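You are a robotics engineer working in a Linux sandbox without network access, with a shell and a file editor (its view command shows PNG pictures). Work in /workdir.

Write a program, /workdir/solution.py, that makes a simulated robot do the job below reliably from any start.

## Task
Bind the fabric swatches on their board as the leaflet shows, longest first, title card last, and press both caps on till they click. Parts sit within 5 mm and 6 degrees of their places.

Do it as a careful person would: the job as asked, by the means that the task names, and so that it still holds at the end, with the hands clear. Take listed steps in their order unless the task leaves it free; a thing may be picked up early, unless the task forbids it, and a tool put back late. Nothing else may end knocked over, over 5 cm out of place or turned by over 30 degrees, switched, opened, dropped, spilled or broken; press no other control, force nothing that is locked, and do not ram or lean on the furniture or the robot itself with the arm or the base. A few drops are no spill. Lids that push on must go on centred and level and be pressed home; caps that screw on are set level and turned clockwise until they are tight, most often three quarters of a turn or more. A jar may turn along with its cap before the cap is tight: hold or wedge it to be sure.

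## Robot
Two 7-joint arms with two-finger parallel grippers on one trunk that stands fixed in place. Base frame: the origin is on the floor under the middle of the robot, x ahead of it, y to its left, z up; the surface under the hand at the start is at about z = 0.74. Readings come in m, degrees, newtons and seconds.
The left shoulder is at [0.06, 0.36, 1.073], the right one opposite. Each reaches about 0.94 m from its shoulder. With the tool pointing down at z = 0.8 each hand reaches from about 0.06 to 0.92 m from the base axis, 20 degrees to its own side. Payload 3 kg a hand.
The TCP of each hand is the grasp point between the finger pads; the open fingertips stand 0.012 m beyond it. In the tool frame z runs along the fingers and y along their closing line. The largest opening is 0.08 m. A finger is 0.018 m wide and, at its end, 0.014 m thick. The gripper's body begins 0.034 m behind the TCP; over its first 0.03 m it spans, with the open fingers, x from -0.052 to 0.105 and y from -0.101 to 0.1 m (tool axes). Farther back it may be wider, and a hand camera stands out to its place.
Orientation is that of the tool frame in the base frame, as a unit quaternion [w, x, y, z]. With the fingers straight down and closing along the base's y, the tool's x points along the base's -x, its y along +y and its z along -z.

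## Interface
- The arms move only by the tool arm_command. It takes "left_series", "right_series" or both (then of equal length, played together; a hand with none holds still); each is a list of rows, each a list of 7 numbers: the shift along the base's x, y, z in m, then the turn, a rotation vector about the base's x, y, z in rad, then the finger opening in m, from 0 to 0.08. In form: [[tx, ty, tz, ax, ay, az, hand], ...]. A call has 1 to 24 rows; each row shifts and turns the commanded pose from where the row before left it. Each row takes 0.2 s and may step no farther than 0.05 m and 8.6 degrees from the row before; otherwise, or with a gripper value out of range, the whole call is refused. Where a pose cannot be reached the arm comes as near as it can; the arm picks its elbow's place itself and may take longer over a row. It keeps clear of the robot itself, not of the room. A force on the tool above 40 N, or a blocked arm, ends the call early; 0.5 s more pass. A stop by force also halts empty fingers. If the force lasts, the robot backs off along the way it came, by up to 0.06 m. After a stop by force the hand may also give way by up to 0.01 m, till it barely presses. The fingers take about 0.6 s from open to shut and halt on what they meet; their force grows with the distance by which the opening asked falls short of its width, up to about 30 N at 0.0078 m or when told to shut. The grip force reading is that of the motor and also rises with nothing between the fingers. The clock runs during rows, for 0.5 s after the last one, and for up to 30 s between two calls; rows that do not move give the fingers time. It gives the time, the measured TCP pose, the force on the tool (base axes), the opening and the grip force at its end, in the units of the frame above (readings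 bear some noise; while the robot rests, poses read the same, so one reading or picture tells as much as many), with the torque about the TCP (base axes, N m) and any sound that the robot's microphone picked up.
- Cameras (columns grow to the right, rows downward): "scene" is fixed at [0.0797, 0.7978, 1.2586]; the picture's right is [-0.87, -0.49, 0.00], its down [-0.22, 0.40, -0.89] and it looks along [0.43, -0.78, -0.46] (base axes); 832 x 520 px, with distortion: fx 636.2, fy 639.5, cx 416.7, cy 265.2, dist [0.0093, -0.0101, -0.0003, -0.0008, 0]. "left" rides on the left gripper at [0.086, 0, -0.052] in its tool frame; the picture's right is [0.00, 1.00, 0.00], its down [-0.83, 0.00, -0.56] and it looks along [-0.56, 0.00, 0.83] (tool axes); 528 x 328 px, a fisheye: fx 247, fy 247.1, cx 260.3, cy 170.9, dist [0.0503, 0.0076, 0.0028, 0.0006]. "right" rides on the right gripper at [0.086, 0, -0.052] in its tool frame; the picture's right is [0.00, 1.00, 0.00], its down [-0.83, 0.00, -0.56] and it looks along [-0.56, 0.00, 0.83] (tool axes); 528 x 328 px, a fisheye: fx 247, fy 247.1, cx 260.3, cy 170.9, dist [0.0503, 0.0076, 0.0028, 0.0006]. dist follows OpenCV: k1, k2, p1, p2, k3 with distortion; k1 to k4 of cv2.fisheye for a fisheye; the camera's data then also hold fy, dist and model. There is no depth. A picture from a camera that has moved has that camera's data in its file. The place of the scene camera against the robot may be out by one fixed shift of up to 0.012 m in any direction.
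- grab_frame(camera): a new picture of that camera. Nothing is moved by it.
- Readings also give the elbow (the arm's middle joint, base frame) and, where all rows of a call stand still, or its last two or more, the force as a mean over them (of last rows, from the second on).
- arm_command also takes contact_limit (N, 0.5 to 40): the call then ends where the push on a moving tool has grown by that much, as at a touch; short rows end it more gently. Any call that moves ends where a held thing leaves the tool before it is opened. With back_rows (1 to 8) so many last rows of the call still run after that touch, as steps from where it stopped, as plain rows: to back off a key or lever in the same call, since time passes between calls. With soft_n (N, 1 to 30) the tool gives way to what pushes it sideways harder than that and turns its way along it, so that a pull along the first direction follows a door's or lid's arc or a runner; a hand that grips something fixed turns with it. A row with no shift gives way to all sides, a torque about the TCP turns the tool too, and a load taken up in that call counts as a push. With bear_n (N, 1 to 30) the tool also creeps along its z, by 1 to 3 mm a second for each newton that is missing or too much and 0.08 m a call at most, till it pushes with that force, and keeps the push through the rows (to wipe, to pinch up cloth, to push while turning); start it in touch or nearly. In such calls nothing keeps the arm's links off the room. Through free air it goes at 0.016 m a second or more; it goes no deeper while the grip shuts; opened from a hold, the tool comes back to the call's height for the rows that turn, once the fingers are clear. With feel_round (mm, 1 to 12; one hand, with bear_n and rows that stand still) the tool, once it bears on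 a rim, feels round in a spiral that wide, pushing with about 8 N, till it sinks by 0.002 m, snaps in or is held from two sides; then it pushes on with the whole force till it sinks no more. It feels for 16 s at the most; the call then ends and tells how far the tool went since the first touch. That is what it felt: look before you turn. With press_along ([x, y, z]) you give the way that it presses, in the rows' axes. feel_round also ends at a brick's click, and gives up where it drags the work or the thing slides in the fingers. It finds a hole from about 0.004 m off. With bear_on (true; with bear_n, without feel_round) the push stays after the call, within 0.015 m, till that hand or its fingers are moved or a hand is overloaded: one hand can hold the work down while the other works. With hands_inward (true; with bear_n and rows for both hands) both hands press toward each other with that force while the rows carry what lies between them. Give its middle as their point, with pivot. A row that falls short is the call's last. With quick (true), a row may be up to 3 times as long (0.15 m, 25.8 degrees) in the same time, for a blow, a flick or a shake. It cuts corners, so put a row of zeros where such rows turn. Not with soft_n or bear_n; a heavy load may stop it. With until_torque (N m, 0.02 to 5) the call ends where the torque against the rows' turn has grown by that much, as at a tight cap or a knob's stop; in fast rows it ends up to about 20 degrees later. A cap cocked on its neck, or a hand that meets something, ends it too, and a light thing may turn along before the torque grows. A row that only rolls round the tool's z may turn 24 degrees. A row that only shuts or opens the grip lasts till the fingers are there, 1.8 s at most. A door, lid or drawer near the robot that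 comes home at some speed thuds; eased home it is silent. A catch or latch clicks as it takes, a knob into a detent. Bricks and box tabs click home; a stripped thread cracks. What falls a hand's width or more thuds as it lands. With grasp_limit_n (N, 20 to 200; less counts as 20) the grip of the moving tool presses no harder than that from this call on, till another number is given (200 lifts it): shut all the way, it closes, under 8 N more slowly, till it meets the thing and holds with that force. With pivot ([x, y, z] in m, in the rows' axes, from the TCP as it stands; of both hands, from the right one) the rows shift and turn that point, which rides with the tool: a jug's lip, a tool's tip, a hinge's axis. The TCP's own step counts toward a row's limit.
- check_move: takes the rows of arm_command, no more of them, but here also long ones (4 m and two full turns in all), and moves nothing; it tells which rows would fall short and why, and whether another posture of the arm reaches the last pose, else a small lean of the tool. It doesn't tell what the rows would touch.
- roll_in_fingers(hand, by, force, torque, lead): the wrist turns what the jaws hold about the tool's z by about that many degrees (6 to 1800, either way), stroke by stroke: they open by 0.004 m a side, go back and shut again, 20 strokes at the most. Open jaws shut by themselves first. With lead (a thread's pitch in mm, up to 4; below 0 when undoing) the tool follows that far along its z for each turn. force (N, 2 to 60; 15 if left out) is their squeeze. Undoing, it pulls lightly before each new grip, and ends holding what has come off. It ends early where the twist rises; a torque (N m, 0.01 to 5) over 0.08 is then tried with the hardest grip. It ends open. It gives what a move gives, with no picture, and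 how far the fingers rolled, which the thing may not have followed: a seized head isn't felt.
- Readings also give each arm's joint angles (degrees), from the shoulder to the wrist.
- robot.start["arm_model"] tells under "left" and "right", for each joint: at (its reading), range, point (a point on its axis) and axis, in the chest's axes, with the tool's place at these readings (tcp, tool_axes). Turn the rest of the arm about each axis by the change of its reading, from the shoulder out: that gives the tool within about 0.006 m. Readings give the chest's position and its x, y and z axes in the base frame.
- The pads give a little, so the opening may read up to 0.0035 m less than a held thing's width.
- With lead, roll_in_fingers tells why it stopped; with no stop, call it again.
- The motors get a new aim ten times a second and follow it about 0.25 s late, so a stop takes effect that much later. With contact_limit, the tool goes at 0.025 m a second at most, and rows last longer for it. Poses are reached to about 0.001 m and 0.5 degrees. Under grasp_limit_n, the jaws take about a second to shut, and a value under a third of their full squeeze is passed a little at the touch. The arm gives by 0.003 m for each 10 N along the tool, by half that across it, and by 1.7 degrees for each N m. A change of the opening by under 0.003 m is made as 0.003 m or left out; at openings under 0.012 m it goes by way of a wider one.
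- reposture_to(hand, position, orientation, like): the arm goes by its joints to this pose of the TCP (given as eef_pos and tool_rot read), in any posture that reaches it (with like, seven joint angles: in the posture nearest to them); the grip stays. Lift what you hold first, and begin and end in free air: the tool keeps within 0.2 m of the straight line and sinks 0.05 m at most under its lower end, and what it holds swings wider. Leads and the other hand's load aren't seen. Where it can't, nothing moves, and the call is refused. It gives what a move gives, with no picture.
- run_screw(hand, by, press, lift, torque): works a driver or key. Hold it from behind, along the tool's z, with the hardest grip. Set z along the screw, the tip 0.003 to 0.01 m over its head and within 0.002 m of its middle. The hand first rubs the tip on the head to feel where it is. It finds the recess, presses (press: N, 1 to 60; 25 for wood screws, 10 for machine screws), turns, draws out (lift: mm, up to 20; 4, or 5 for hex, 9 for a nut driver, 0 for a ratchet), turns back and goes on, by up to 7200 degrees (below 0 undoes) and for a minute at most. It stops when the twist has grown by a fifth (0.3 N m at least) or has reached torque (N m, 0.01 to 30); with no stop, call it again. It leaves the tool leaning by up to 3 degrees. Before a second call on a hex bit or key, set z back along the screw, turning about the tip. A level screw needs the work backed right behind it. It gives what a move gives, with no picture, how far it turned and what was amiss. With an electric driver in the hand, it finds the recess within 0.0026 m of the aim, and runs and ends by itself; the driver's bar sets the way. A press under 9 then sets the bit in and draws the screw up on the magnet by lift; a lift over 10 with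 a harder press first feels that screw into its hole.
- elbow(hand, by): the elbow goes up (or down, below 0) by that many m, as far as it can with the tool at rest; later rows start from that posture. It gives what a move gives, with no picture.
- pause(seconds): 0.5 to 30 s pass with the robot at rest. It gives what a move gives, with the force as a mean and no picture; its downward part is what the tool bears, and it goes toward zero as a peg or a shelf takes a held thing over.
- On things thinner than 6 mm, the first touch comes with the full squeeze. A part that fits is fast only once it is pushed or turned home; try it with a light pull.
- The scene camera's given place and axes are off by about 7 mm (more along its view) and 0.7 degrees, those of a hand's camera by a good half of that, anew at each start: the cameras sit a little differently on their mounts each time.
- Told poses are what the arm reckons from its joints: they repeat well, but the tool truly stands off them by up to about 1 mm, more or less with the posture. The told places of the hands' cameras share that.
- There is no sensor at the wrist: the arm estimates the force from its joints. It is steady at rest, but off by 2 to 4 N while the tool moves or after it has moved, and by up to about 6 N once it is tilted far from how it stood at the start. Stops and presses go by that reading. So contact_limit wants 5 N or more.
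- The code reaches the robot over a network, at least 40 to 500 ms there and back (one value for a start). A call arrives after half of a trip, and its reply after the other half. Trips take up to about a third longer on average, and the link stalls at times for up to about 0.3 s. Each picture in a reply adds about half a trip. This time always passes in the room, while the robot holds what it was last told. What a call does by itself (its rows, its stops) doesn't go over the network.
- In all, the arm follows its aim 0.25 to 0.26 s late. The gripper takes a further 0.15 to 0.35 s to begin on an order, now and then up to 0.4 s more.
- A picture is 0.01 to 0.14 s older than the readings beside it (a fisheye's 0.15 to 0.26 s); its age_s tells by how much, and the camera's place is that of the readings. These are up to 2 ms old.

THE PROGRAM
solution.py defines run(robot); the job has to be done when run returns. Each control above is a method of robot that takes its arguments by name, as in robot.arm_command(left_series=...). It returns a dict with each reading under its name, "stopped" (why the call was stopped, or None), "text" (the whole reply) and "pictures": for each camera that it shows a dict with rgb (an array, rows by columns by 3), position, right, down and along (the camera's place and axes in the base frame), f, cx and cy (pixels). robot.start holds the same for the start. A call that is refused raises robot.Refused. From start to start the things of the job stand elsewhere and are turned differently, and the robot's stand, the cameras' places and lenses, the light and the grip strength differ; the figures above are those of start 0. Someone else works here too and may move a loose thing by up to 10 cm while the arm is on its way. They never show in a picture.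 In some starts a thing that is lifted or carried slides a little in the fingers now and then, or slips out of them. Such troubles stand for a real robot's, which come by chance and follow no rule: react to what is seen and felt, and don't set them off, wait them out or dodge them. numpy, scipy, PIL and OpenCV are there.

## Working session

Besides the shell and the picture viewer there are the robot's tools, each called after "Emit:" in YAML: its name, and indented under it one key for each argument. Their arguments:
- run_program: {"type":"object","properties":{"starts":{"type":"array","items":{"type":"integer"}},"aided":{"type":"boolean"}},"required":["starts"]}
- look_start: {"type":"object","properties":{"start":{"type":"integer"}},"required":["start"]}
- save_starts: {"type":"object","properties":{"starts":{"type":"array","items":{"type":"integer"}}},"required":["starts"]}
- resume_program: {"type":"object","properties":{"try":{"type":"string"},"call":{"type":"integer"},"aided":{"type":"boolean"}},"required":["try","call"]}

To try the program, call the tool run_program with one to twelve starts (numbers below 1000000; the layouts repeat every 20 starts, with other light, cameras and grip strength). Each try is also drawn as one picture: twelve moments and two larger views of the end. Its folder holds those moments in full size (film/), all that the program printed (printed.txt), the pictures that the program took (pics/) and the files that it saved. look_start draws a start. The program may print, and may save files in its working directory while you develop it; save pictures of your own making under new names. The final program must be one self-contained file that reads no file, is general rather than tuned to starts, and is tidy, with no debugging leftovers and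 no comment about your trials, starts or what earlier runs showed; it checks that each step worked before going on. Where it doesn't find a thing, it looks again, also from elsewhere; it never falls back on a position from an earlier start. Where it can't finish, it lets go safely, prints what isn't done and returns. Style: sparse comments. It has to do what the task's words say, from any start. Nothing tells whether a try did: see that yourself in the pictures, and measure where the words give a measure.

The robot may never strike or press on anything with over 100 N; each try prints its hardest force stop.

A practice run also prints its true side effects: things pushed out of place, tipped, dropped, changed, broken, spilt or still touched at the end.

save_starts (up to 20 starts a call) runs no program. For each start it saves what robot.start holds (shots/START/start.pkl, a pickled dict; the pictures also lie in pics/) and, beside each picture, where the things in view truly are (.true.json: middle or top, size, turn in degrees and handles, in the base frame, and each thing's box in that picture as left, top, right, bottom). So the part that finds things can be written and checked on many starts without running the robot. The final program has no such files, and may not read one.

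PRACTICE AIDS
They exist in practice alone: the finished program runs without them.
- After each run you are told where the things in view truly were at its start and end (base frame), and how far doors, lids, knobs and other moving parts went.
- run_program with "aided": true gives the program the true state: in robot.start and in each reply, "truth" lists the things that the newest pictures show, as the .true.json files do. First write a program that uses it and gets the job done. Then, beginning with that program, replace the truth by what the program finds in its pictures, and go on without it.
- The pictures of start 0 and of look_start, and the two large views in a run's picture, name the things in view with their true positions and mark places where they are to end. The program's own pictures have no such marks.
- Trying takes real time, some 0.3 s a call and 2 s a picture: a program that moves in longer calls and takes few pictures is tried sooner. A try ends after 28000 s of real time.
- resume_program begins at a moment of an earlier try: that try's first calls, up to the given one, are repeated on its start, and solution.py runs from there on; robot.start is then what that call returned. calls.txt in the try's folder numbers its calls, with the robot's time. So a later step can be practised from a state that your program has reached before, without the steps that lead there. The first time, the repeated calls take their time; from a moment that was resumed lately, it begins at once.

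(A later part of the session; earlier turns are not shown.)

```bash
cd /workdir && cat dev/p3_cards.py
```

```text
# ---------------------------------------------------------------- cards

class Card(Thing):
    """Its frame lies on its top face midway between the holes, with x toward the punched end."""

    width = WIDTH

    def __init__(self, place, axes, length=None, title=False):
        super().__init__(place, axes)
        self.length, self.title, self.tint, self.grain = length, title, np.zeros(2), MM

    def corners(self, margin=0.0):
        ends = [MARGIN - self.length - margin, MARGIN + margin]
        return self.points(lattice(ends, [-WIDTH / 2 - margin, WIDTH / 2 + margin], [-THICK, 0]))

    def skin(self):
        return self.points(patch(MARGIN - self.length, MARGIN, WIDTH / 2, 0))


def card_edges(length, title):
    """Points on a card's edges, their normals, their weights and whether they lie on its outline."""
    rows = []
    for angle in np.arange(0, 2 * np.pi, np.pi / 8):
        normal = np.array([np.cos(angle), np.sin(angle), 0])
        rows += [(hole + HOLE_R * normal, normal, 1.0, False) for hole in HOLES]
    for y in np.linspace(-24, 24, 13) * MM:
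        rows.append(([MARGIN, y, 0], [1, 0, 0], 0.8, True))
        if not title:
            rows.append(([-MARGIN, y, 0], [1, 0, 0], 0.3, False))
    for x in np.arange(10 * MM, MARGIN - length + 5 * MM, -4 * MM):
        rows += [([x, s * WIDTH / 2, 0], [0, s, 0], 0.6 if x > -MARGIN else 0.4, True) for s in (-1, 1)]
    return [np.array(column) for column in zip(*rows)]


def fit_card(view, card, level=True, windows=(2.5, 1.5, 1.0)):
    """The card moved onto its edges in the picture; a level card keeps its tilt."""
    card = copy.copy(card)
    local, normals, weights, outline = card_edges(min(card.length or LENGTHS[-1], 0.11), card.title)
    along = np.cross(normals, UP)
    free = [0, 1, 2, 5] if level else list(range(6))
    first = card.place, card.axes
    for window in windows:
        grain = float(view.grain(card.place))
        half = max(window * MM, 2 * grain)
        offsets = np.linspace(-half, half, 21)
        spread = np.where(np.arange(len(local)) < 32, 0.3, 1.3)[:, None] * np.linspace(-1, 1, 3) * MM
        probes = (local[:, None, None] + offsets[None, :, None, None] * normals[:, None, None]
                  + spread[:, None, :, None] * along[:, None, None])
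        step = 0.6 * grain * normals[:, None, None]
        ahead, behind = (view.colour(card.points(probes + s * step)).mean(2) for s in (1, -1))
        bright = np.maximum(ahead, behind).max((1, 2))[:, None] + 15
        shift, strength = best_step(np.linalg.norm(ahead - behind, axis=2) / bright, offsets)

        eye = (view.place - card.place) @ card.axes - local
        facing = np.sum(eye * normals, 1)
        usable = view.sees(card.points(probes[:, ::10, 1])).all(1) & ~(outline & (facing * THICK > 0.5 * MM * eye[:, 2]))
        weight = weights * usable * ramp(strength, 0.03, 0.12)
        # An edge point fixes the card only across the plane through the edge and the camera.
        across = normals - np.outer(facing / eye[:, 2], UP)
        jacobian = np.hstack([across, np.cross(local, across)])[:, free]
        drift = np.r_[(card.place - first[0]) @ card.axes, Rotation.from_matrix(first[1].T @ card.axes).as_rotvec()][free]
        prior = np.diag(0.3 * grain / np.array([0.01, 0.01, 0.01, 0.1, 0.2, 0.2])[free])
        x, miss = np.zeros(len(free)), shift
        for scale in np.geomspace(half, 0.5 * grain, 6):
            w = weight / np.sqrt(1 + (miss / scale) ** 2)
            x = np.linalg.lstsq(np.vstack([jacobian * w[:, None], prior]), np.r_[shift * w, -prior @ drift], rcond=None)[0]
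            miss = shift - jacobian @ x
        move = np.zeros(6)
        move[free] = x
        card.place, card.axes = card.points(move[:3]), card.axes @ spin(move[3:])
    good = (strength > 0.05) & (abs(miss) < max(0.45 * MM, 0.9 * grain))
    card.support = float(np.sum(good * usable * weights) / max(np.sum(usable * weights), 35))
    card.grain = grain
    return card


def light_spots(colour):
    light = cv2.GaussianBlur(np.log(colour.mean(2) + 10), (0, 0), 0.8)
    return cv2.morphologyEx(light, cv2.MORPH_TOPHAT, np.ones((5, 5), np.uint8))


def fabric_profile(view, card):
    """Chroma, pattern strength and visibility of the strip behind the card's header, by millimetres from its end."""
    xs = MARGIN - np.arange(-4, 200) * MM
    points = card.points(lattice(xs, np.arange(-25, 26) * MM)).reshape(len(xs), 51, 3)
    colour, seen = view.colour(points), view.sees(points)
    spots, lanes = light_spots(colour), [np.s_[:, 1:10], np.s_[:, 41:50]]
    pattern = np.stack([spots[lane].max(1) for lane in lanes], 1)
    pattern = cv2.morphologyEx(pattern, cv2.MORPH_CLOSE, np.ones((9, 1), np.uint8))
    tint = np.stack([chroma(colour[lane].mean(1)) for lane in lanes], 1)
    visible = np.stack([seen[lane].all(1) for lane in lanes], 1)
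    return tint[4:], pattern[4:], visible[4:]


def read_fabric(view, card):
    """Sets the card's tint and, if its far end shows, its length; returns how much it looks like fabric."""
    tint, pattern, visible = fabric_profile(view, card)
    near = visible[30:58]
    if near.sum() < 16:
        return 0.0
    card.tint, usual = tint[30:58][near].mean(0), np.median(pattern[30:58][near])
    tint = cv2.blur(tint, (1, 7))
    off = np.linalg.norm(tint - card.tint, axis=2)
    vivid = np.linalg.norm(card.tint)
    like = 1 - ramp(off, 0.03 + 0.3 * vivid, 0.05 + 0.6 * vivid)
    if vivid < VIVID:
        like = np.minimum(like, ramp(pattern / usual, 0.35, 0.65))
    votes = ((2 * like - 1) * visible).sum(1)
    end = 55 + int(np.argmax(np.cumsum(votes[55:185])))
    card.length = (end + (5 if vivid < VIVID else 1)) * MM if visible[end - 4:end + 10].any(1).all() else None
    woody = np.linalg.norm(card.tint - WOOD) < 0.16
    return float(np.mean(like[30:58][near]) * max(ramp(usual, 0.03, 0.1), ramp(vivid, 0.1, 0.4) * (0.5 if woody else 1)))


def starts_in_place(view, card, tint):
    """Whether the card's colour or pattern begins where its pose wants it, and not a header's length farther back."""
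    xs = np.arange(4, 11) if card.title else np.arange(-25, -14)
    points = card.points(lattice(xs * MM, np.arange(-25, 26) * MM)).reshape(len(xs), 51, 3)
    colour, shown = view.colour(points), view.sees(points)
    if shown.mean() < 0.5:
        return False
    if card.title:
        return is_title(np.median(colour[shown], 0))
    if np.linalg.norm(tint) < VIVID:
        darkest, usual = np.percentile(colour[shown], (3, 50))
        return darkest > 0.55 * usual and np.percentile(light_spots(colour)[shown], 90) > 0.075
    return np.linalg.norm(chroma(colour[shown].mean(0)) - tint) < 0.55 * np.linalg.norm(tint)


def is_title(colour):
    return chroma(colour)[0] < -0.3


def best_pose(view, card):
    """The card fitted as lying level or, where that fits clearly worse, as tilted."""
    level = fit_card(view, card)
    if level.support > 0.93 or level.grain > 1.3 * MM:
        return level
    guesses = [card.moved(card.place, card.axes @ spin(np.radians([roll, pitch, 0])))
               for roll, pitch in ((0, 0), (0, 12), (0, -12), (0, 26), (0, -26), (16, 0), (-16, 0), (16, 16), (-16, 16))]
    free = max((fit_card(view, guess, False, (3.5, 2.0, 1.0)) for guess in guesses), key=lambda fit: fit.support)
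    return free if free.tilt > 3 and free.support > level.support + 0.08 else level


def hole_pairs(view):
    """Middles and headings of the pairs of dark spots that may be a card's holes."""
    step, height = 0.8 * MM, view.place[2] - ON_REST
    grid = level_grid(view.place, min(0.3, 1.5 * height), min(0.32, 1.7 * height), step, ON_REST)
    light = cv2.GaussianBlur(np.log(view.colour(grid)[..., 1] + 10), (0, 0), 1.0)
    usable = cv2.erode((view.sees(grid) & (view.grain(grid) < 2.1 * MM)).astype(np.uint8), ring(7))
    score = (cv2.erode(light, ring(5.8 * MM / step)) - cv2.GaussianBlur(light, (0, 0), 1.3)) * usable
    holes = [grid[at] for at in peaks(score, 0.12, 9)[:80]]
    for i, a in enumerate(holes):
        for b in holes[:i]:
            scale = HOLE_GAP / max(apart(a, b), MM)
            if 1 - 0.055 / height < scale < 1.06 + 0.012 / height:
                middle = (a + b) / 2
                yield view.place + (middle - view.place) * (scale if abs(scale - 1) > 0.04 else 1), heading(a - b)


def find_cards(view, tints=None):
    """The cards whose two holes show in the picture: level ones, or in any pose those of the given tints."""
    plain = lattice(np.array([-9, -6.5, 6.5, 9]) * MM, np.linspace(-23, 23, 12) * MM)
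    cards = []
    for middle, across in hole_pairs(view):
        header = view.colour(middle + plain @ turn(across + 90).T)
        header = header[chroma(header)[:, 1] > -0.25]
        if len(header) < 0.65 * len(plain) or np.log(header[:, 1] + 10).std() > 0.3 or chroma(header).std(0).max() > 0.07:
            continue
        title = is_title(header.mean(0))
        if not title and np.linalg.norm(chroma(header.mean(0))) > 0.22:
            continue
        options, scores = [], []
        for side in (90, -90):
            card = (fit_card if tints is None else best_pose)(view, Card(middle, turn(across + side), title=title))
            score = read_fabric(view, card) * card.support
            if title:
                score *= card.tint[0] < -0.3
            elif tints is not None:
                score *= 1 - ramp(min(np.linalg.norm(card.tint - tint) for tint in tints), 0.09, 0.16)
            options.append(card)
            scores.append(score)
        card = options[int(np.argmax(scores))]
        if card.support > 0.5 and max(scores) > 0.3 and min(scores) < 0.8 * max(scores):
            cards.append(card)
    return cards
```

```bash
cd /workdir && cat dev/p4_brass.py
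```

```text
# ---------------------------------------------------------------- posts and caps

def post_outline(view, tip, floor):
    """Points on the outline of a post that shows down to floor, and their level normals."""
    depths, radii = np.array([0, 3 * MM, POST_TOP - floor]), np.array([1.3 * MM, POST_R, POST_R])
    away = tip - view.place
    bearing, distance = np.arctan2(away[1], away[0]), np.hypot(away[0], away[1])
    angles = bearing + np.arange(24) * np.pi / 12
    support = (distance * np.cos(angles - bearing)[:, None] + radii) / (depths - away[2])
    depth, radius = (column[np.argmax(support, 1)] for column in (depths, radii))
    if distance > 1.5 * POST_R:
        flank = np.linspace(depths[1], depths[2], 9)[1:-1]
        tangent = np.arccos(-POST_R / distance)
        angles = np.r_[angles, np.repeat([bearing + tangent, bearing - tangent], len(flank))]
        depth, radius = np.r_[depth, flank, flank], np.r_[radius, np.full(2 * len(flank), POST_R)]
    normals = np.stack([np.cos(angles), np.sin(angles), 0 * angles], 1)
    return tip + radius[:, None] * normals - np.outer(depth, UP), normals


def brass_edges(view, points, normals, half):
    """How far along their normals the points lie from where brass ends, and how clear that edge is."""
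    grain = view.grain(points).mean()
    half = max(half, 2 * grain)
    offsets = np.linspace(-half, half, 21)
    probes = points[:, None] + offsets[:, None] * normals[:, None]
    inner, outer = (view.colour(probes + s * 0.7 * grain * normals[:, None]) for s in (-1, 1))
    bright = np.maximum(inner, outer).max((1, 2))[:, None] + 15
    shift, strength = best_step((inner - outer) @ np.array([0.3, 0.5, -1.0]) / bright, offsets)
    return shift, ramp(strength, 0.01, 0.06) * view.sees(probes[:, ::10]).all(1)


def robust_step(normals, shift, weight, prior, grain):
    """The move that brings an outline onto its edges, and the misses that remain; its size may give a little."""
    jacobian, miss = np.column_stack([normals, np.ones(len(normals))]), shift
    for scale in np.geomspace(4 * grain, 0.5 * grain, 6):
        w = weight / np.sqrt(1 + (miss / scale) ** 2)
        x = np.linalg.lstsq(np.vstack([jacobian * w[:, None], np.diag([*prior, 1])]), np.r_[shift * w, 0, 0, 0, 0], rcond=None)[0]
        miss = shift - jacobian @ x
    return x[:3], miss


def fit_post(view, tip, floor):
    """A post's tip moved onto its outline, and how many points of the outline agree."""
    tip, grain = at_height(tip, POST_TOP), float(view.grain(tip))
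    for half in (1.8, 1.2, 1.0):
        points, normals = post_outline(view, tip, floor)
        shift, weight = brass_edges(view, points, normals, half * MM)
        behind = view.hit(view.project(points), floor)
        weight *= np.where(np.linalg.norm((behind - tip)[:, :2], axis=1) > HOLE_R + 0.6 * MM, 1, 0.25)
        move, miss = robust_step(normals, shift, weight, (0.05, 0.05, 1), grain)
        tip = tip + move
    return tip, float(np.sum(weight[abs(miss) < max(0.4 * MM, grain)]))


class Board:
    """Its frame lies midway between the posts, with x toward the end that they stand at."""

    def __init__(self, left, right, grain):
        self.tips = np.array([at_height(left, POST_TOP), at_height(right, POST_TOP)])
        self.place, self.yaw, self.grain = self.tips.mean(0), wrap(heading(left - right) - 90), grain

    def points(self, local):
        """Local x and y, with z as in the base frame."""
        return at_height(self.place, 0) + np.asarray(local) @ turn(self.yaw).T

    def stands_like(self, other):
        return other is not None and apart(self.place, other.place) < 0.012 and abs(wrap(self.yaw - other.yaw)) < 8

    def posts(self, floor):
        return [np.vstack([at_height(tip, z) + (POST_R + MM) * circle(8) for z in (floor, POST_TOP + MM)]) for tip in self.tips]

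    def stack(self, count, margin=0.0):
        layers = [lattice([MARGIN - LENGTHS[i] - margin, MARGIN + margin], [-WIDTH / 2 - margin, WIDTH / 2 + margin],
                          [BOARD_TOP, stack_top(i + 1)]) for i in range(count)]
        return [self.points(layer) for layer in layers]


def stack_top(count):
    return BOARD_TOP + count * THICK


def find_tips(view, floor):
    """Places where the picture shows a thin upright brass rod between floor and the posts' height."""
    yellow = view.yellowness()
    thin = cv2.morphologyEx(yellow, cv2.MORPH_TOPHAT, np.ones((21, 21), np.uint8))
    pixels = np.argwhere((thin > 0.22) & (yellow > 0.3) & (view.clear > 0))[:, ::-1]
    tips = view.hit(pixels.astype(float), POST_TOP - 2 * MM)
    tips = tips[(view.grain(tips) < 1.8 * MM) & (np.sum((tips - view.place) * view.frame[:, 2], 1) > 0)]
    if not len(tips):
        return []
    away = (tips - view.place) * [1, 1, 0]
    away /= np.linalg.norm(away, axis=1, keepdims=True) + 1e-9
    clear = POST_R + 1.2 * MM + view.grain(tips)[:, None]
    beside = np.cross(away, UP) * clear
    rod = tips - np.linspace(0, 0.8 * (POST_TOP - 2 * MM - floor), 7)[:, None, None] * UP
    core = view.pick(yellow, rod)
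    contrast = core - np.maximum(view.pick(yellow, rod + beside), view.pick(yellow, rod - beside))
    end = core[0] - view.pick(yellow, tips + away * clear)
    score = np.minimum(np.sort(contrast, 0)[:5].mean(0), end) + 0.1 * (contrast[0] + end)
    found = []
    for i in np.argsort(-score)[:600]:
        if score[i] > 0.2 and all(apart(tips[i], tip) > 5 * MM for tip, _ in found):
            found.append((tips[i], float(score[i])))
    fits = [(*fit_post(view, tip, floor), score) for tip, score in found[:12]]
    return [(tip, score) for tip, agree, score in fits if agree > 4]


def is_wood(colour):
    red, blue = np.moveaxis(chroma(colour), -1, 0)
    return (red > 0.1) & (red < 0.42) & (blue < -0.14) & (blue > -0.62)


def rim_match(view, board, count):
    """How well wood fills the board's rim and ends outside it, from -1 to 1."""
    def border(grow, z):
        xs = np.linspace(BOARD_END - BOARD_L + 12 * MM, BOARD_END - 12 * MM, 20)
        sides = lattice(xs, [-BOARD_W / 2 - grow, BOARD_W / 2 + grow], [z])
        ends = lattice([BOARD_END - BOARD_L - grow, BOARD_END + grow], np.linspace(-24, 24, 10) * MM, [z])
        return board.points(np.vstack([sides, ends]))

    view, shares = view.without(*board.stack(count, 2 * MM)), []
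    for points, wood in ((border(-4 * MM, BOARD_TOP), True), (border(12 * MM, TABLE + 6 * MM), False)):
        points = points[view.sees(points)]
        shares.append(np.sum(2.0 * (is_wood(view.colour(points)) == wood) - 1) / (len(points) + 4))
    return float(min(shares))


def shows_cap(view, posts):
    """Whether a cap shows on a post at each of the places."""
    probes = posts[:, None] * [1, 1, 0] + (CAP_HOME + 5 * MM) * UP + 5 * MM * circle(8)
    return np.median(view.pick(view.yellowness(), probes), 1) > 0.65


def find_board(view, count, capped=False, known=None):
    """The board with that many cards on it and perhaps a cap on its left post, or None; its known place needs less proof."""
    tips = find_tips(view, stack_top(count))
    best, most = None, 0.0
    for right, first in tips:
        grain, around = float(view.grain(right)), right + HOLE_GAP * circle(180)
        for left, second in [(left, first) for left in around[shows_cap(view, around)]] if capped else tips:
            board, score = Board(left, right, grain), min(first, second)
            if abs(apart(left, right) - HOLE_GAP) > MM + 2 * grain or (known and abs(wrap(board.yaw - known.yaw)) > 90):
                continue
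            match = rim_match(view, board, count) + 0.6 * (score > 0.6 and board.stands_like(known))
            if match > 0.3 and match * score > most:
                best, most = board, match * score
    return best


class Cap(Thing):
    """Its frame lies at its middle, with z toward the dome."""

    width = 2 * CAP_R
    shape = np.vstack([radius * circle(36) + height * UP for height, radius in CAP_PROFILE])

    def corners(self):
        return self.points(self.shape)

    def skin(self):
        return self.points(np.vstack([self.shape[::3], CAP_R * circle(12)]) * 1.1)


def frame_along(axis):
    return turn(heading(axis), elevation(axis) - 90)


def cap_outline(view, cap):
    """Evenly spaced points on the cap's outline, in the plane through its middle that faces the camera, and their normals."""
    reach, frame = np.linalg.norm(cap.place - view.place), frame_along(cap.place - view.place)
    q = (cap.corners() - view.place) @ frame
    hull = cv2.convexHull((q[:, :2] / q[:, 2:] * reach).astype(np.float32))[:, 0]
    hull = np.vstack([hull, hull[:1]])
    way = np.r_[0, np.cumsum(np.linalg.norm(np.diff(hull, axis=0), axis=1))]
    flat = np.stack([np.interp(np.linspace(0, way[-1], 40, endpoint=False), way, column) for column in hull.T], 1)
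    along = np.roll(flat, -1, 0) - np.roll(flat, 1, 0)
    normals = along[:, ::-1] * [1, -1] / np.linalg.norm(along, axis=1, keepdims=True)
    return cap.place + flat @ frame[:, :2].T, normals @ frame[:, :2].T


def fit_cap(views, cap):
    """The cap moved onto its outline; with one picture it keeps its height."""
    grain = np.mean([np.linalg.norm(view.place - cap.place) / view.focal[0] for view in views])
    for half in (3.0, 1.8, 1.2):
        outlines = [cap_outline(view, cap) for view in views]
        shift, weight = np.hstack([brass_edges(view, *outline, half * MM) for view, outline in zip(views, outlines)])
        normals = np.vstack([normals for _, normals in outlines])
        move, miss = robust_step(normals, shift, weight, (0.05, 0.05, 0.05 if len(views) > 1 else 50), grain)
        cap = cap.moved(cap.place + move)
    shown = sum(view.sees(points).sum() for view, (points, _) in zip(views, outlines))
    cap.support = float(np.sum(weight * np.exp(-0.5 * (miss / max(0.3 * MM, 0.6 * grain)) ** 2)) / max(shown, 25 * len(views)))
    return cap


def bore_darkness(view, cap):
    """How much darker the middle of the cap's upper end is than all around it."""
    probes = cap.place + CAP_H / 2 * UP + np.array([MM, 5 * MM])[:, None, None] * circle(12)
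    inner, outer = np.log(view.colour(probes)[..., 0] + 10)
    return float(np.percentile(outer, 20) - np.median(inner))


def best_cap(views, place, headings=36):
    """The cap near the place as it fits the pictures best: upright, on its head or on its side."""
    standing = fit_cap(views, Cap(place, turn(0)))
    lying = max((fit_cap(views, Cap(standing.place, frame_along(axis))) for axis in circle(headings)), key=lambda cap: cap.support)
    if lying.support > standing.support + 0.03:
        return lying
    if np.mean([bore_darkness(view, standing) for view in views]) > 0.1:
        standing.axes = frame_along(-UP)
    return standing


def brass_blobs(view):
    """Pixels at the middles of the brass things of about a cap's size."""
    step, height = MM, view.place[2] - TABLE
    grid = level_grid(view.place, min(0.3, 2 * height), min(0.32, 2 * height), step, TABLE + CAP_H)
    yellow = view.pick(view.yellowness(), grid)
    usable = cv2.erode((view.sees(grid) & (view.grain(grid) < 2.1 * MM)).astype(np.uint8), ring(6))
    around = ring(17).astype(np.float32)
    core = cv2.blur(np.minimum(yellow, 1.1), (11, 11))
    score = cv2.GaussianBlur(core - cv2.filter2D(yellow, -1, around / around.sum()), (0, 0), 2) * usable * (core > 0.78)
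    return [view.project(grid[at]) for at in peaks(score, 0.33, 15)[:8]]
```

```bash
cd /workdir && cat dev/p5_hand.py dev/p6_scene.py
```

```text
# ---------------------------------------------------------------- moving

LENS = np.array([0.086, 0, -0.052])
# Boxes round the hand's body, its camera and the wrist (tool frame).
BODY = np.array([[[-0.023, -0.103, -0.06], [0.023, 0.103, -0.035]],
                 [[-0.053, -0.02, -0.12], [0.033, 0.02, -0.049]],
                 [[-0.033, -0.103, -0.12], [0.033, 0.103, -0.06]],
                 [[0.072, -0.018, -0.09], [0.113, 0.018, -0.049]],
                 [[-0.06, -0.06, -0.25], [0.06, 0.06, -0.12]]])
BODY_CORNERS = np.vstack([lattice(*box.T) for box in BODY])


def posture(yaw, lean):
    """Tool axes with the camera toward yaw and the fingers leaning that way by lean (degrees)."""
    return turn(yaw, lean) * [1, -1, -1]


def lean_of(axes):
    return elevation(axes[:, 0])


def sight_angles(pose, points):
    """How far back from the tool's z the camera sees the points: its picture begins at -4 degrees, the fingers at 48."""
    local = (points - pose[0]) @ pose[1] - LENS
    return np.degrees(np.arctan2(-local[:, 0], local[:, 2]))


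def finger_depth(axes):
    """How far the fingertips stand below the TCP."""
    return 0.012 * -axes[2, 2] + 0.009 * abs(axes[2, 0])


def landing(pose, openings, points):
    """How far above the pose the hand, coming down, meets the table or a point, with its fingers anywhere in openings."""
    inner, outer = np.array(openings) / 2
    finger = np.array([[[-0.009, inner, -0.012], [0.009, outer + 0.014, 0.012]],
                       [[-0.011, inner + 0.003, -0.024], [0.011, outer + 0.021, -0.012]],
                       [[-0.012, inner + 0.006, -0.036], [0.012, outer + 0.028, -0.024]]])
    boxes = np.vstack([finger, finger * [1, -1, 1], BODY[:4]])
    up = np.where(abs(pose[1][2]) < 1e-6, 1e-6, pose[1][2])
    points = points[np.hypot(*(points - pose[0])[:, :2].T) < 0.14]
    times = (((points - pose[0]) @ pose[1]).T[None, None] - boxes[..., None]) / up[:, None]
    enter, leave = times.min(1).max(1), times.max(1).min(1)
    return float(np.max(leave[enter < leave], initial=TABLE - pose[0][2] - (boxes * up).min(1).sum(1).min()))


def strain(slack):
    return 2 * ramp(-slack, -0.035, 0) if slack > 2 * MM else np.inf


class Hand:
    def __init__(self, robot, name):
        self.robot, self.name = robot, name
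        self.side = 1 if name == "left" else -1
        self.shoulder = np.array(robot.start["chest position"]) + robot.start["arm_model"][name]["point"][0]
        self.camera = Camera()
        self.grip, self.held, self.released = 0.08, None, None
        self.leaflet, self.parked, self.heard = np.inf, False, ""
        self._read(robot.start)

    def _read(self, reply):
        w, x, y, z = reply[self.name + "_tool_rot"]
        self.tcp, self.axes = np.array(reply[self.name + "_eef_pos"]), Rotation.from_quat([x, y, z, w]).as_matrix()
        self.opening, self.stopped, self.reply = reply[self.name + "_opening"], reply.get("stopped"), reply
        if self.held and ("left the tool" in (self.stopped or "") or abs(self.opening - self.held.width) > 5 * MM):
            self._lose()
        self._listen(reply)

    def _lose(self):
        if self.held:
            self.released, self.held = self.load, None

    def _listen(self, reply):
        self.heard += "".join(line for line in reply["text"].splitlines() if line.startswith("heard"))

    @property
    def pose(self):
        return self.tcp, self.axes

    @property
    def load(self):
        """The held thing in the base frame."""
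        return self.held.carried_by(*self.pose)

    @property
    def wound_up(self):
        joints = self.reply[self.name + "_joint angles"]
        return abs(joints[0]) > 75 or abs(joints[2]) > 65 or abs(joints[4]) > 100

    def winding(self, axes):
        """The tool's heading, counted the way that this wrist can turn."""
        middle = 115 * self.side
        return middle + wrap(heading(axes[:, 1]) + 90 - middle)

    def slack(self, *poses):
        """Roughly how far the poses lie inside the arm's reach and the wrist's range, and in front of the leaflet."""
        spare = []
        for tcp, axes in poses:
            flange = tcp - 0.207 * axes[:, 2] - self.shoulder
            outward = flange - axes[:, 2] * (flange @ axes[:, 2])
            wrist = flange - 0.088 * outward / np.linalg.norm(outward)
            stretch = np.linalg.norm(wrist)
            forearm = elevation(wrist) - 12 - np.degrees(np.arccos(min(1, (stretch + 0.0476 / stretch) / 0.786)))
            bend = 90 + forearm - np.degrees(np.arcsin(axes[:, 2] @ turn(heading(flange))[:, 0]))
            roll = self.side * (self.winding(axes) - heading(flange))
            body = tcp + BODY_CORNERS @ axes.T
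            gap = self.leaflet + np.min(LEAFLET_SLOPE * (body[:, 2] - TABLE) - body[:, 0])
            spare += [0.719 - stretch, (roll + 32) * 3 * MM, (295 - roll) * 3 * MM, max(bend + 6, 1) * 3 * MM, 3 * gap + 6 * MM]
        return min(spare)

    def drawn_in(self, tcp, axes):
        """The pose, or the nearest one toward the shoulder that has some slack."""
        inward = turn(heading(self.shoulder - tcp))[:, 0]
        poses = [(tcp + pull * inward, axes) for pull in np.arange(0, 0.2, 0.01)]
        return max(poses, key=lambda pose: min(self.slack(pose), 0.01))

    def lookout(self, point, axes, height, slant=0.0):
        """The pose at that height from which the camera looks back at the point, by slant from straight down if it can."""
        angle = np.radians(np.clip(lean_of(axes) + slant, 16, 36))
        ray, lens = axes @ [-np.sin(angle), 0, np.cos(angle)], axes @ LENS
        return point - lens - ray * (point[2] - height - lens[2]) / ray[2], axes

    def between(self, start, goal, shares):
        (p, a), (q, b) = start, goal
        first, last = self.winding(a), self.winding(b)
        rest = Rotation.from_matrix(turn(-last) @ b @ a.T @ turn(first)).as_rotvec()
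        return [(p + t * (q - p), turn(first + t * (last - first)) @ spin(t * rest) @ turn(-first) @ a) for t in shares]

    def rows(self, start, goal, step=0.035):
        (_, a), (_, b) = self.between(start, goal, (0, 0.1))
        angle = 10 * np.degrees(Rotation.from_matrix(b @ a.T).magnitude())
        count = int(np.ceil(max(np.linalg.norm(goal[0] - start[0]) / step, angle / 7.0, 1)))
        poses = self.between(start, goal, np.linspace(0, 1, count + 1))
        return [[*(q - p), *Rotation.from_matrix(b @ a.T).as_rotvec(), self.grip] for (p, a), (q, b) in zip(poses, poses[1:])]

    def still(self, count):
        return [[0.0] * 6 + [self.grip]] * count

    def play(self, rows, **options):
        """Runs the rows; tells whether they ran to their end."""
        for i in range(0, len(rows), 24):
            series = {self.name + "_series": np.array(rows[i:i + 24], float).tolist()}
            self._read(self.robot.arm_command(**series, **options))
            self.parked = False
            if self.stopped or "out of reach" in self.reply["text"]:
                return False
        return True

    def move(self, tcp, axes=None, step=0.035, **options):
        goal = np.array(tcp, float), self.axes if axes is None else axes
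        done = self.play(self.rows(self.pose, goal, step) + self.still(1), **options)
        return done and np.linalg.norm(self.tcp - goal[0]) < 4 * MM

    def rise(self, z=CARRY):
        return self.tcp[2] > z or self.move(at_height(self.tcp, z))

    def lower(self, tcp, axes):
        """Goes down to the pose, slowly at the end, or till something is touched; tells whether it got there."""
        near = tcp + 4 * MM * UP, axes
        self.play(self.rows(self.pose, near) + self.rows(near, (tcp, axes), MM) + self.still(1), contact_limit=9)
        there = np.linalg.norm(self.tcp - tcp) < 2.5 * MM
        if self.stopped and there:
            self.move(self.tcp + 0.7 * MM * UP)
        return there

    def _via(self, start, goal):
        """A pose halfway, drawn toward the shoulder as far as the turn on the way needs."""
        (tcp, axes), = self.between(start, goal, [0.5])
        inward, enough, shares = turn(heading(self.shoulder - tcp))[:, 0], min(self.slack(start, goal), 0.012), [0.3, 0.6, 0.99]
        return max(((tcp + pull * inward, axes) for pull in np.arange(0, 0.15, 0.02)),
                   key=lambda via: min(enough, self.slack(*self.between(start, via, shares), *self.between(goal, via, shares))))

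    def _hop(self, tcp, axes, height):
        start, over, rows = self.pose, (at_height(tcp, height), axes), []
        if self.tcp[2] < height - 3 * MM:
            start = at_height(self.tcp, height), self.axes
            rows += self.rows(self.pose, start) + self.still(1)
        via = self._via(start, over)
        rows += self.rows(start, via) + self.rows(via, over) + self.still(1)
        if tcp[2] < height:
            rows += self.rows(over, (tcp, axes)) + self.still(1)
        return self.play(rows) and np.linalg.norm(self.tcp - tcp) < 4 * MM

    def travel(self, tcp, axes):
        """Goes over everything on the table to the pose; a wound-up arm is straightened on the way."""
        tcp, height = np.array(tcp, float), max(CARRY, tcp[2])
        if self._hop(tcp, axes, height):
            return True
        if self.stopped:
            return False
        self.park(straighten=True)
        return self._hop(tcp, axes, height)

    def park(self, straighten=False):
        if self.parked and not straighten:
            return
        tcp, axes = np.array([0.58, 0.44 * self.side, 0.92]), posture(35 * self.side, 5)
        if not self._hop(tcp, axes, tcp[2]) or straighten or self.wound_up:
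            x, y, z, w = Rotation.from_matrix(axes).as_quat()
            try:
                self._read(self.robot.reposture_to(hand=self.name, position=tcp.tolist(), orientation=[w, x, y, z],
                                                   like=[-9, 8, 0, 135, 0, 35, -150]))
            except self.robot.Refused:
                return
        self.parked = True

    def settle(self, tcp, axes):
        """Corrects the pose until the held thing stands where it should."""
        lever = self.held.place
        for gain in (1.0, 0.8, 0.6, 0.6, 0.5, 0.6, 0.5, 0.5):
            twist = Rotation.from_matrix(axes @ self.axes.T).as_rotvec()
            miss = tcp + axes @ lever - self.tcp - self.axes @ lever
            if np.hypot(*miss[:2]) < 0.3 * MM and abs(miss[2]) < 1.2 * MM and np.linalg.norm(twist) < 0.012:
                return True
            twist = twist * (np.linalg.norm(twist) > 0.006)
            by = (miss - np.cross(twist, self.axes @ lever)) * gain
            if not self.play(self.rows(self.pose, (self.tcp + by, spin(twist * gain) @ self.axes))):
                return False
        return np.linalg.norm(miss) < 2 * MM

    def set_grip(self, opening, **options):
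        self._lose()
        self.grip = opening
        self.play(self.still(4), **options)

    def grasp(self, thing, force):
        """Shuts the fingers; tells whether they hold something of the thing's width, and opens them again if not."""
        opening = self.grip
        self.set_grip(0.0, grasp_limit_n=force)
        if abs(self.opening - thing.width) < 3.5 * MM:
            self.held = thing.held_by(*self.pose)
        else:
            self.set_grip(opening)
        return self.held is not None

    def look(self):
        reply = self.robot.grab_frame(camera=self.name)
        self._listen(reply)
        return View(reply["pictures"][self.name], self.camera, self.tcp, self.axes, self.opening)


# ---------------------------------------------------------------- the scene

class Scene:
    """Where the things were last seen, and how far the work has got."""

    def __init__(self):
        self.cards, self.tints, self.rests, self.caps = [], [], [], []
        self.board, self.bound, self.capped = None, 0, 0
        self.leaflet = np.inf

    @property
    def card(self):
        """The card whose turn it is."""
        return self.cards[self.bound]

    def lay_out(self, cards, tints):
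        """Notes the cards, the rests under them and, right behind the farthest thing, the foot of the leaflet."""
        self.cards, self.tints = cards, tints
        comb = np.vstack([patch(-0.055, 0.055, 0.014, -THICK), patch(-0.009, 0.009, 0.044, SPINE_TOP - ON_REST)])
        self.rests = [card.points(comb + [MARGIN - card.length / 2, 0, 0]) for card in cards]
        self.leaflet = 12 * MM + max(points[:, 0].max() for points in [self.surfaces(), self.card.corners()])

    def surfaces(self, skip=1):
        """Points on the flat things, leaving out so many of the loose cards that come next."""
        board = self.board
        parts = self.rests + [card.skin() for card in self.cards[self.bound + skip:]]
        parts += [board.points(patch(MARGIN - LENGTHS[i], MARGIN, WIDTH / 2, stack_top(i + 1))) for i in range(self.bound)]
        return np.vstack(parts + [board.points(patch(BOARD_END - BOARD_L, BOARD_END, BOARD_W / 2, BOARD_TOP))])

    def obstacles(self, but=None, posts=(0, 1)):
        """Points on the tops of all things but the card whose turn it is."""
        caps = [cap for cap in self.caps if cap is not but]
        caps += [Cap(at_height(tip, CAP_HOME), turn(0)) for tip in self.board.tips[:self.capped]]
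        tips = [self.board.tips[post] + (POST_R + MM) * circle(8) for post in posts]
        return np.vstack([self.surfaces(), *tips] + [cap.skin() for cap in caps])

    def which(self, card):
        """Index of a card that was seen again."""
        return TITLE if card.title else int(np.argmin([np.linalg.norm(card.tint - tint) for tint in self.tints[:TITLE]]))

    def note_board(self, view):
        """Updates the board if it shows; tells whether it stands where it was expected."""
        old, new = self.board, find_board(view, self.bound, self.capped, self.board)
        self.board = new or old
        return old.stands_like(new)

    def note_cards(self, view):
        """Updates the loose cards that show in the picture; tells whether the next one is among them."""
        seen = {}
        for card in sorted(find_cards(view, self.tints[self.bound:]), key=lambda card: card.support):
            seen[self.which(card)] = card
        if self.bound not in seen:
            card = fit_card(view, self.card, level=self.card.tilt < 1)
            if card.support > 0.7 and self.looks_like_next(view, card):
                seen[self.bound] = card
        for index, card in seen.items():
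            if index >= self.bound:
                card.length = LENGTHS[index]
                self.cards[index] = self.come_to_rest(view, card, index == self.bound)
        return self.bound in seen

    def looks_like_next(self, view, card, least=0.2):
        card = copy.copy(card)
        return read_fabric(view, card) > least and np.argmin([np.linalg.norm(card.tint - t) for t in self.tints]) == self.bound

    def come_to_rest(self, view, card, on_top):
        """A level card is moved along the line of sight to the height of what it seems to lie on."""
        under = self.surfaces() if on_top else np.empty((0, 3))
        levels = ON_REST, TABLE + THICK, np.max(under[card.gaps(under) < -3 * MM, 2], initial=TABLE) + THICK
        z = min(levels, key=lambda z: abs(z - card.place[2]))
        if card.tilt < 1 and abs(card.place[2] - z) < 5.5 * min(card.grain + 0.1 * MM, MM):
            return card.moved(view.hit(view.project(card.place), z))
        return card

    def note_card_home(self, view):
        """Counts the next card as bound if the picture shows it on both posts, and tells whether it does."""
        board = find_board(view, self.bound + 1, known=self.board)
        if not board:
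            return False
        home = at_height(board.place, stack_top(self.bound + 1))
        card = fit_card(view, self.card.moved(home, turn(board.yaw)))
        if card.support < 0.6 or np.linalg.norm(card.place - home) > 3 * MM:
            return False
        view = view.without(*board.posts(home[2]))
        if not (self.looks_like_next(view, card, 0.6) and starts_in_place(view, card, self.tints[self.bound])):
            return False
        self.board, self.bound = board, self.bound + 1
        return True

    def note_caps(self, view):
        """Adds the loose caps that show in the picture, and forgets those that should show and don't."""
        tops, seen = cKDTree(self.surfaces(0)), []
        for pixel in brass_blobs(view):
            ray = np.array([view.hit(pixel, z) for z in np.arange(CAP_HOME, TABLE + CAP_H / 2 - MM, -2 * MM)])
            resting = np.r_[tops.query(ray - CAP_H / 2 * UP)[0][:-1] < 3 * MM, True]
            cap = best_cap([view], ray[np.argmax(resting)], 6)
            taken = [*self.board.tips[:self.capped], *(other.place for other in seen)]
            if cap.support > 0.45 and cap.place[0] < self.leaflet + 0.05 and all(apart(cap.place, p) > 1.4 * CAP_R for p in taken):
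                seen.append(cap)
        self.caps = seen + [cap for cap in self.caps if all(apart(cap.place, new.place) > 1.6 * CAP_R for new in seen)
                            and not (view.sees(cap.place + 3 * CAP_R * circle(8)).all() and view.grain(cap.place) < MM)]


def cards_on_rests(view):
    return [card.moved(view.hit(view.project(card.place), ON_REST)) for card in find_cards(view)]


def group_sightings(views):
    groups = []
    for view in views:
        for card in find_cards(view):
            pixels = view.project(card.points(HOLES))
            place = view.hit(pixels, ON_REST).mean(0)
            near = [group for first, group in groups if apart(first, place) < 0.025]
            if not near:
                groups.append((place, []))
            (near[0] if near else groups[-1][1]).append((view, pixels, 0.25 * card.grain))
    return [group for _, group in groups]


def rank_cards(sightings):
    """The cards in binding order with their tints, or None if some are missing."""
    groups = []
    for card in sorted(sightings, key=lambda card: card.grain):
        near = [g for g in groups if apart(g[0].place, card.place) < 0.02 and np.linalg.norm(g[0].tint - card.tint) < 0.25]
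        if not near:
            groups.append([])
        (near[0] if near else groups[-1]).append(card)
    cost = np.ones((len(LENGTHS), len(groups)))
    for j, group in enumerate(groups):
        lengths = [card.length for card in group if card.length]
        if group[0].title:
            cost[TITLE, j] = 0.01 * group[0].grain
        elif lengths:
            cost[:TITLE, j] = abs(LENGTHS[:TITLE] - np.median(lengths))
    rows, cols = linear_sum_assignment(cost ** 2)
    if len(rows) < len(LENGTHS) or cost[rows, cols].max() > 9 * MM:
        return None
    cards = [Card(groups[j][0].place, groups[j][0].axes, LENGTHS[i], i == TITLE) for i, j in zip(rows, cols)]
    tints = [np.median([card.tint for card in groups[j]], 0) for j in cols]
    if min(np.linalg.norm(a - b) for i, a in enumerate(tints[:TITLE]) for b in tints[:i]) < 0.05:
        return None
    return cards, tints
```

```bash
cd /workdir && sed -n 1,290p dev/p7_job.py
```

```text
# ---------------------------------------------------------------- the job

TRIES = 24
GAP = 1.1 * MM
BITE = 3.4 * MM
DETOUR = 12.0
OPEN_TABLE = np.array([[0.40, -0.40], [0.72, 0.46]])


class Stuck(Exception):
    pass


class Job:
    def __init__(self, robot):
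        self.hands = [Hand(robot, "left"), Hand(robot, "right")]
        self.scene = Scene()
        self.setbacks, self.chance = 0, np.random.default_rng(0)

    def make_room(self, hand):
        for other in self.hands:
            if other is not hand:
                other.park()
        if hand.wound_up and not hand.held:
            hand.park(straighten=True)

    def cheapest(self, options, judge):
        """Cost and outcome of the best option; after setbacks the costs are blurred, so that other ways get their turn."""
        blur, best = 0.6 * np.clip(self.setbacks - 1, 0, 4), (np.inf, None)
        for cost, option in sorted(((cost + blur * self.chance.random(), rest) for cost, *rest in options), key=lambda o: o[0]):
            if cost >= best[0]:
                break
            extra, outcome = judge(*option)
            if cost + extra < best[0]:
                best = cost + extra, outcome
        return best

    # ------------------------------------------------------------ looking

    def overview(self, hand, x, y, z=0.93):
        hand.travel([x, y, z], posture(180, 0))
        return hand.look()

    def calibrate(self, hand, views, attempt):
        """Looks at one card from several sides to learn how the camera sits on the hand."""
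        cards = [card for view in views for card in cards_on_rests(view)]
        if not cards:
            return False
        card = min(cards, key=lambda card: apart(card.place, [0.65, (0.25, 0.1, 0.4)[attempt] * hand.side]))
        for yaw, lean, back, z in ((180, 0, -0.03, 0.0), (90, 10, 0.03, 0.0), (10, 20, 0.06, 0.03), (10, 20, 0.0, 0.0)):
            yaw *= hand.side
            tcp = at_height(card.place, CARRY + z - 0.01) - back * turn(yaw)[:, 0] - [0.03 * (lean == 10), 0, 0]
            hand.travel([min(tcp[0], 0.74), *tcp[1:]], posture(yaw, lean))
            views.append(hand.look())
        for _ in range(2):
            hand.camera.sightings = group_sightings(views)
            miss = hand.camera.calibrate()
        sides = [np.ptp([hand.winding(view.axes) for view, _, _ in group]) for group in hand.camera.sightings]
        return miss < 1.5 * MM and max(sides, default=0) > 80

    def survey(self):
        scene, views, sightings = self.scene, [], []
        for hand in self.hands:
            if views:
                self.make_room(hand)
            for attempt in range(3):
                own = [self.overview(hand, x, y * hand.side) for x, y in ((0.46, 0.1), (0.46, 0.34), (0.64, 0.32), (0.63, 0.08))]
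                for view in own:
                    hand.camera.learn_cast(view)
                if self.calibrate(hand, own, attempt):
                    break
            views += own
        more = [(hand, x, y * hand.side) for hand in self.hands[::-1]
                for x, y in ((0.42, 0.03), (0.54, 0.18), (0.5, 0.44), (0.7, 0.42), (0.72, 0.2), (0.56, 0.0))]
        fresh = list(views)
        while True:
            for view in fresh:
                sightings += cards_on_rests(view)
                board = find_board(view, 0)
                if board and (not board.stands_like(scene.board) or board.grain < 1.3 * scene.board.grain):
                    scene.board = board
            ranked = rank_cards(sightings)
            if ranked and scene.board:
                break
            if not more:
                raise Stuck("the board was not found" if ranked else "not all of the cards were found")
            hand, x, y = more.pop(0)
            self.make_room(hand)
            fresh = [self.overview(hand, x, y, 0.9)]
            views += fresh
        scene.lay_out(*ranked)
        for view in views:
            scene.note_caps(view)
        scene.leaflet = max([scene.leaflet] + [cap.place[0] + CAP_R + 12 * MM for cap in scene.caps])
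        for hand in self.hands:
            hand.leaflet = scene.leaflet

    def look_at(self, point, height=CARRY - 5 * MM, slant=0.0, hand=None):
        """A picture from above the point, by the nearer hand or by the given one, which then keeps its posture."""
        if hand:
            postures = [hand.axes]
        else:
            hand = self.hands[int(point[1] < 0)]
            postures = [posture(heading(point - hand.shoulder) + 10 * hand.side, lean) for lean in (20, 12, 4, -4, -12)]
        self.make_room(hand)
        poses = [hand.drawn_in(*hand.lookout(point, axes, height, slant)) for axes in postures]
        hand.travel(*max(poses, key=lambda pose: min(hand.slack(pose), 0.04)))
        return hand.look()

    def views_around(self, near, hand=None):
        """Pictures from above a place, then from all round it and, with empty hands, from all over the table."""
        spots = [near + step for step in np.vstack([[0, 0, 0], 0.09 * circle(5)])]
        if not hand:
            spots += sorted(lattice([0.43, 0.61, 0.79], [-0.42, -0.25, -0.08, 0.09, 0.26, 0.43]), key=lambda spot: apart(spot, near))
        for spot in spots:
            yield self.look_at(np.array([np.clip(spot[0], 0.42, self.scene.leaflet - 0.04), spot[1], ON_REST]), 0.89, hand=hand)

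    def seek_board(self, hand):
        """Looks for the board with the loaded hand; failing that, puts the load down and searches the table."""
        scene, old = self.scene, self.scene.board
        for searcher in (hand, None):
            for view in self.views_around(old.place, searcher):
                scene.note_board(view.without(hand.load.corners()) if hand.held else view)
                if scene.board is not old:
                    return
            self.put_down(hand)
        raise Stuck("the board was not found again")

    # ------------------------------------------------------------ making room for a good hold

    def put_down(self, hand):
        """Lays what the hand holds on an open spot of the table, as nearly the right way up as the hand allows."""
        if not hand.held:
            return
        held, around, aim = hand.held, self.scene.obstacles(), self.scene.board.yaw
        lean = np.clip(lean_of(held.axes.T), -26, 47)

        def judge(spot, yaw):
            axes = posture(yaw, lean)
            thing = held.carried_by(spot, axes)
            tcp = spot + (max(TABLE - thing.corners()[:, 2].min(), landing((spot, axes), (0, 0), around[:0])) + 1.5 * MM) * UP
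            cost = strain(hand.slack((tcp, axes), (at_height(tcp, CARRY), axes))) + abs(wrap(thing.yaw - aim)) / 60 * isinstance(held, Card)
            if cost == np.inf or thing.corners()[:, 0].min() < OPEN_TABLE[0, 0] - 0.05:
                return np.inf, None
            cost += 6 * ramp(-thing.gaps(around).min(), -0.04, 0) + 6 * (landing((tcp, axes), (0, held.width + 0.025), around) > 0)
            return cost, (tcp, axes)

        spots = lattice(*(np.arange(low, high, 0.02) for low, high in OPEN_TABLE.T), [TABLE])
        spots = spots[cKDTree(around[:, :2]).query(spots[:, :2])[0] > 0.045]
        options = [(apart(spot, hand.tcp) / 0.3 + apart(spot, [0.55, 0]) / 0.3 + abs(yaw - hand.winding(hand.axes)) / 400, spot, yaw)
                   for spot in spots for yaw in hand.side * np.arange(-30, 270, 20)]
        _, pose = self.cheapest(options, judge)
        if pose and hand.travel(at_height(pose[0], CARRY), pose[1]):
            hand.lower(*pose)
        elif hand.held:
            hand.lower(at_height(hand.tcp, TABLE + 0.018), hand.axes)
        hand.set_grip(held.width + 0.012)
        hand.rise()

    def drag(self, thing):
        """Draws a thing that the fingers can't get round into the open, with the shut fingertips on its top."""
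        around, skin = self.scene.obstacles(but=thing), thing.skin()
        around = around[thing.gaps(around) < 0.25]
        in_way = around[(thing.gaps(around) > 0) & (around[:, 2] > thing.corners()[:, 2].min() + 2 * MM)]
        middle = skin.mean(0)

        def judge_pull(step):
            hits = sum(np.sum(thing.gaps(in_way - share * step) < 0) for share in (0.25, 0.5, 0.75, 1))
            goal = (middle + step)[:2]
            outside = np.linalg.norm(goal - np.clip(goal, *OPEN_TABLE)) - np.linalg.norm(middle[:2] - np.clip(middle[:2], *OPEN_TABLE))
            return hits / 15 + 4 * ramp(-thing.gaps(around - step).min(), -0.025, 0.015) + max(outside, 0) / 0.015, step

        def judge_press(hand, axes):
            tcp = middle + landing((middle, axes), (0, 0), skin) * UP
            end = at_height(tcp + step, TABLE + thing.width * isinstance(thing, Cap) + THICK + 0.012)
            poses = [(tcp + share * (end - tcp), axes) for share in (0, 0.5, 1)]
            blocked = max(landing((tcp + share * step, axes), (0, 0.006), around) for share in (0, 0.5, 1)) > 0
            return strain(hand.slack(*poses, (at_height(tcp, CARRY), axes))) + 8 * blocked, (hand, tcp, axes)

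        _, step = self.cheapest([(far / 0.05, far * way) for far in (0.03, 0.05, 0.07, 0.1) for way in circle(16)], judge_pull)
        _, plan = self.cheapest([(abs(lean) / 15 - hand.side * middle[1] + 1, hand, posture(yaw, lean)) for hand in self.hands
                                 for yaw in range(0, 360, 20) for lean in (0, 15, -15, 30)], judge_press)
        if not plan:
            raise Stuck("a part lies out of reach")
        hand, tcp, axes = plan
        self.make_room(hand)
        hand.grip = 0.0
        if hand.travel(at_height(tcp, max(CARRY, tcp[2] + 0.02)), axes) and hand.move(tcp + 0.012 * UP, contact_limit=9):
            hand.move(tcp - 0.008 * UP, step=2 * MM, contact_limit=6)
            hand.move(hand.tcp + step, step=5 * MM, bear_n=6)
        hand.rise()
        hand.set_grip(0.07)
        return thing.place + step

    # ------------------------------------------------------------ cards

    def seek_card(self, near):
        scene = self.scene
        for view in self.views_around(near):
            if scene.note_card_home(view):
                return
            if scene.note_cards(view):
                scene.note_cards(self.look_at(scene.card.points([-0.01, 0, 0])))
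                return
        raise Stuck(f"card {scene.bound + 1} was not found again")

    def board_poses(self, held):
        """Where the hand looks at the posts, hovers over them and lets go of the held card."""
        scene, lens = self.scene, (LENS - held.place) @ held.axes
        back = max(0.032, MARGIN + 0.008 + (MARGIN - lens[0]) * 0.04 / lens[2])
        spots = [[-back, 0, POST_TOP + THICK + 0.02], [0, 0, POST_TOP + THICK + 3 * MM], [0, 0, stack_top(scene.bound + 1) + MM]]
        look, hover, low = (held.tool_pose(scene.board.points(spot), turn(scene.board.yaw)) for spot in spots)
        return look, hover, low

    def threading(self, hand, held, around):
        """The cost of threading the card with that hold, and the height at which the hand has to let go."""
        look, hover, low = self.board_poses(held)
        angles = sight_angles(look, np.vstack([self.scene.board.tips, held.carried_by(*look).points(HOLES)]))
        cost = strain(hand.slack(look, hover, low))
        if cost == np.inf or angles.min() < 3 or angles.max() > 56:
            return np.inf, None
        z = low[0][2] + max(0, landing(low, (WIDTH - 6 * MM, 0.069), around) + MM)
        return (cost + max(0, z - low[0][2] - 8 * MM) / (5 * MM), z) if z < hover[0][2] - 7.5 * MM else (np.inf, None)

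    def plan_card(self):
        """The hand, the hold and the opening for the next card; a hold that doesn't suit the board is the last choice."""
        card, around = self.scene.card, self.scene.obstacles()

        def judge(hand, hold, back, opening, margin):
            tcp, axes = card.points([-back, 0, 2 * MM]), card.axes @ hold
            cost = strain(hand.slack((tcp, axes), (at_height(tcp, CARRY), axes)))
            lift = max(0, landing((tcp, axes), (WIDTH - 2 * MM, opening + 2 * margin), around) + GAP) if cost < np.inf else 1
            if finger_depth(hold) - 2 * MM - lift * card.axes[2, 2] < BITE:
                return np.inf, None
            held = card.held_by(tcp + lift * UP, axes)
            cost += lift / (1.5 * MM) * (1 + abs(back + MARGIN - card.length / 2) / 0.05)
            return cost + min(self.threading(hand, held, around)[0], DETOUR), (hand, held, opening)

        openings = [(0, 0.072, 5 * MM), (0.5, 0.067, 4 * MM), (1.3, 0.063, 3 * MM), (3.5, 0.062, MM)]
        return self.cheapest([(abs(lean - 20) / 30 + abs(back - 35 * MM) / 0.03 + 1.5 * (back < 0.02) + tight + 0.5 - hand.side * card.place[1] + flip / 90,
                               hand, posture(flip, lean), back, opening, margin)
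                              for hand in self.hands for flip in (0, 180) for lean in (20, 27, 34, 41, 12, 4, -4, -12)
                              for back in np.array([35, 29, 42, 49, 58, 68, 82, 100, 15, 0]) * MM if back < card.length - 0.021
                              for tight, opening, margin in openings], judge)[1]

    def pick_card(self, hand, held, opening):
        """Takes the next card by its edges, unless it lies otherwise than was planned for."""
        scene = self.scene
        self.make_room(hand)
        hand.grip = opening
        planned = scene.card
        tcp, axes = held.tool_pose(planned.place, planned.axes)
        if not hand.travel(at_height(tcp, max(CARRY - 0.01, tcp[2] + 0.04)), axes):
            return False
        for last in (False, True):
            view = hand.look()
            scene.note_caps(view)
            if not scene.note_cards(view) and view.sees(scene.card.points(HOLES)).all():
                self.seek_card(planned.place)
                return False
            card = scene.card
            if np.linalg.norm(card.place - planned.place) > 8 * MM or np.linalg.norm(card.axes - planned.axes) > 0.15:
                return False
            tcp, axes = held.tool_pose(card.place, card.axes)
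            tcp[2] += max(0, landing((tcp, axes), (opening, opening), np.empty((0, 3))) + GAP)
            if not (hand.lower(tcp, axes) if last else hand.move(tcp + 0.028 * UP, axes, contact_limit=9)):
                break
        else:
            if hand.grasp(card, 20):
                hand.rise()
                return True
        hand.rise()
        self.seek_card(planned.place)
        return False

    def regard_card(self, hand):
        """A new picture, by which the hold on the card is updated; also tells whether the card sat still."""
        view = hand.look()
        if not hand.held:
            return view, False
        last = hand.load
        best = fit_card(view, last, level=False)
        if best.support < 0.75:
            for pitch in (0, -8, 8, -18, 18, -30, 30):
                for slide in lattice([0, -4 * MM, 4 * MM, -9 * MM, 9 * MM], [0], [0, -4 * MM]):
                    swing = spin(last.axes[:, 1] * np.radians(pitch))
                    guess = last.moved(hand.tcp + swing @ (last.points(slide) - hand.tcp), swing @ last.axes)
                    best = max(best, fit_card(view, guess, level=False), key=lambda card: card.support)
                if best.support > 0.85:
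                    break
```

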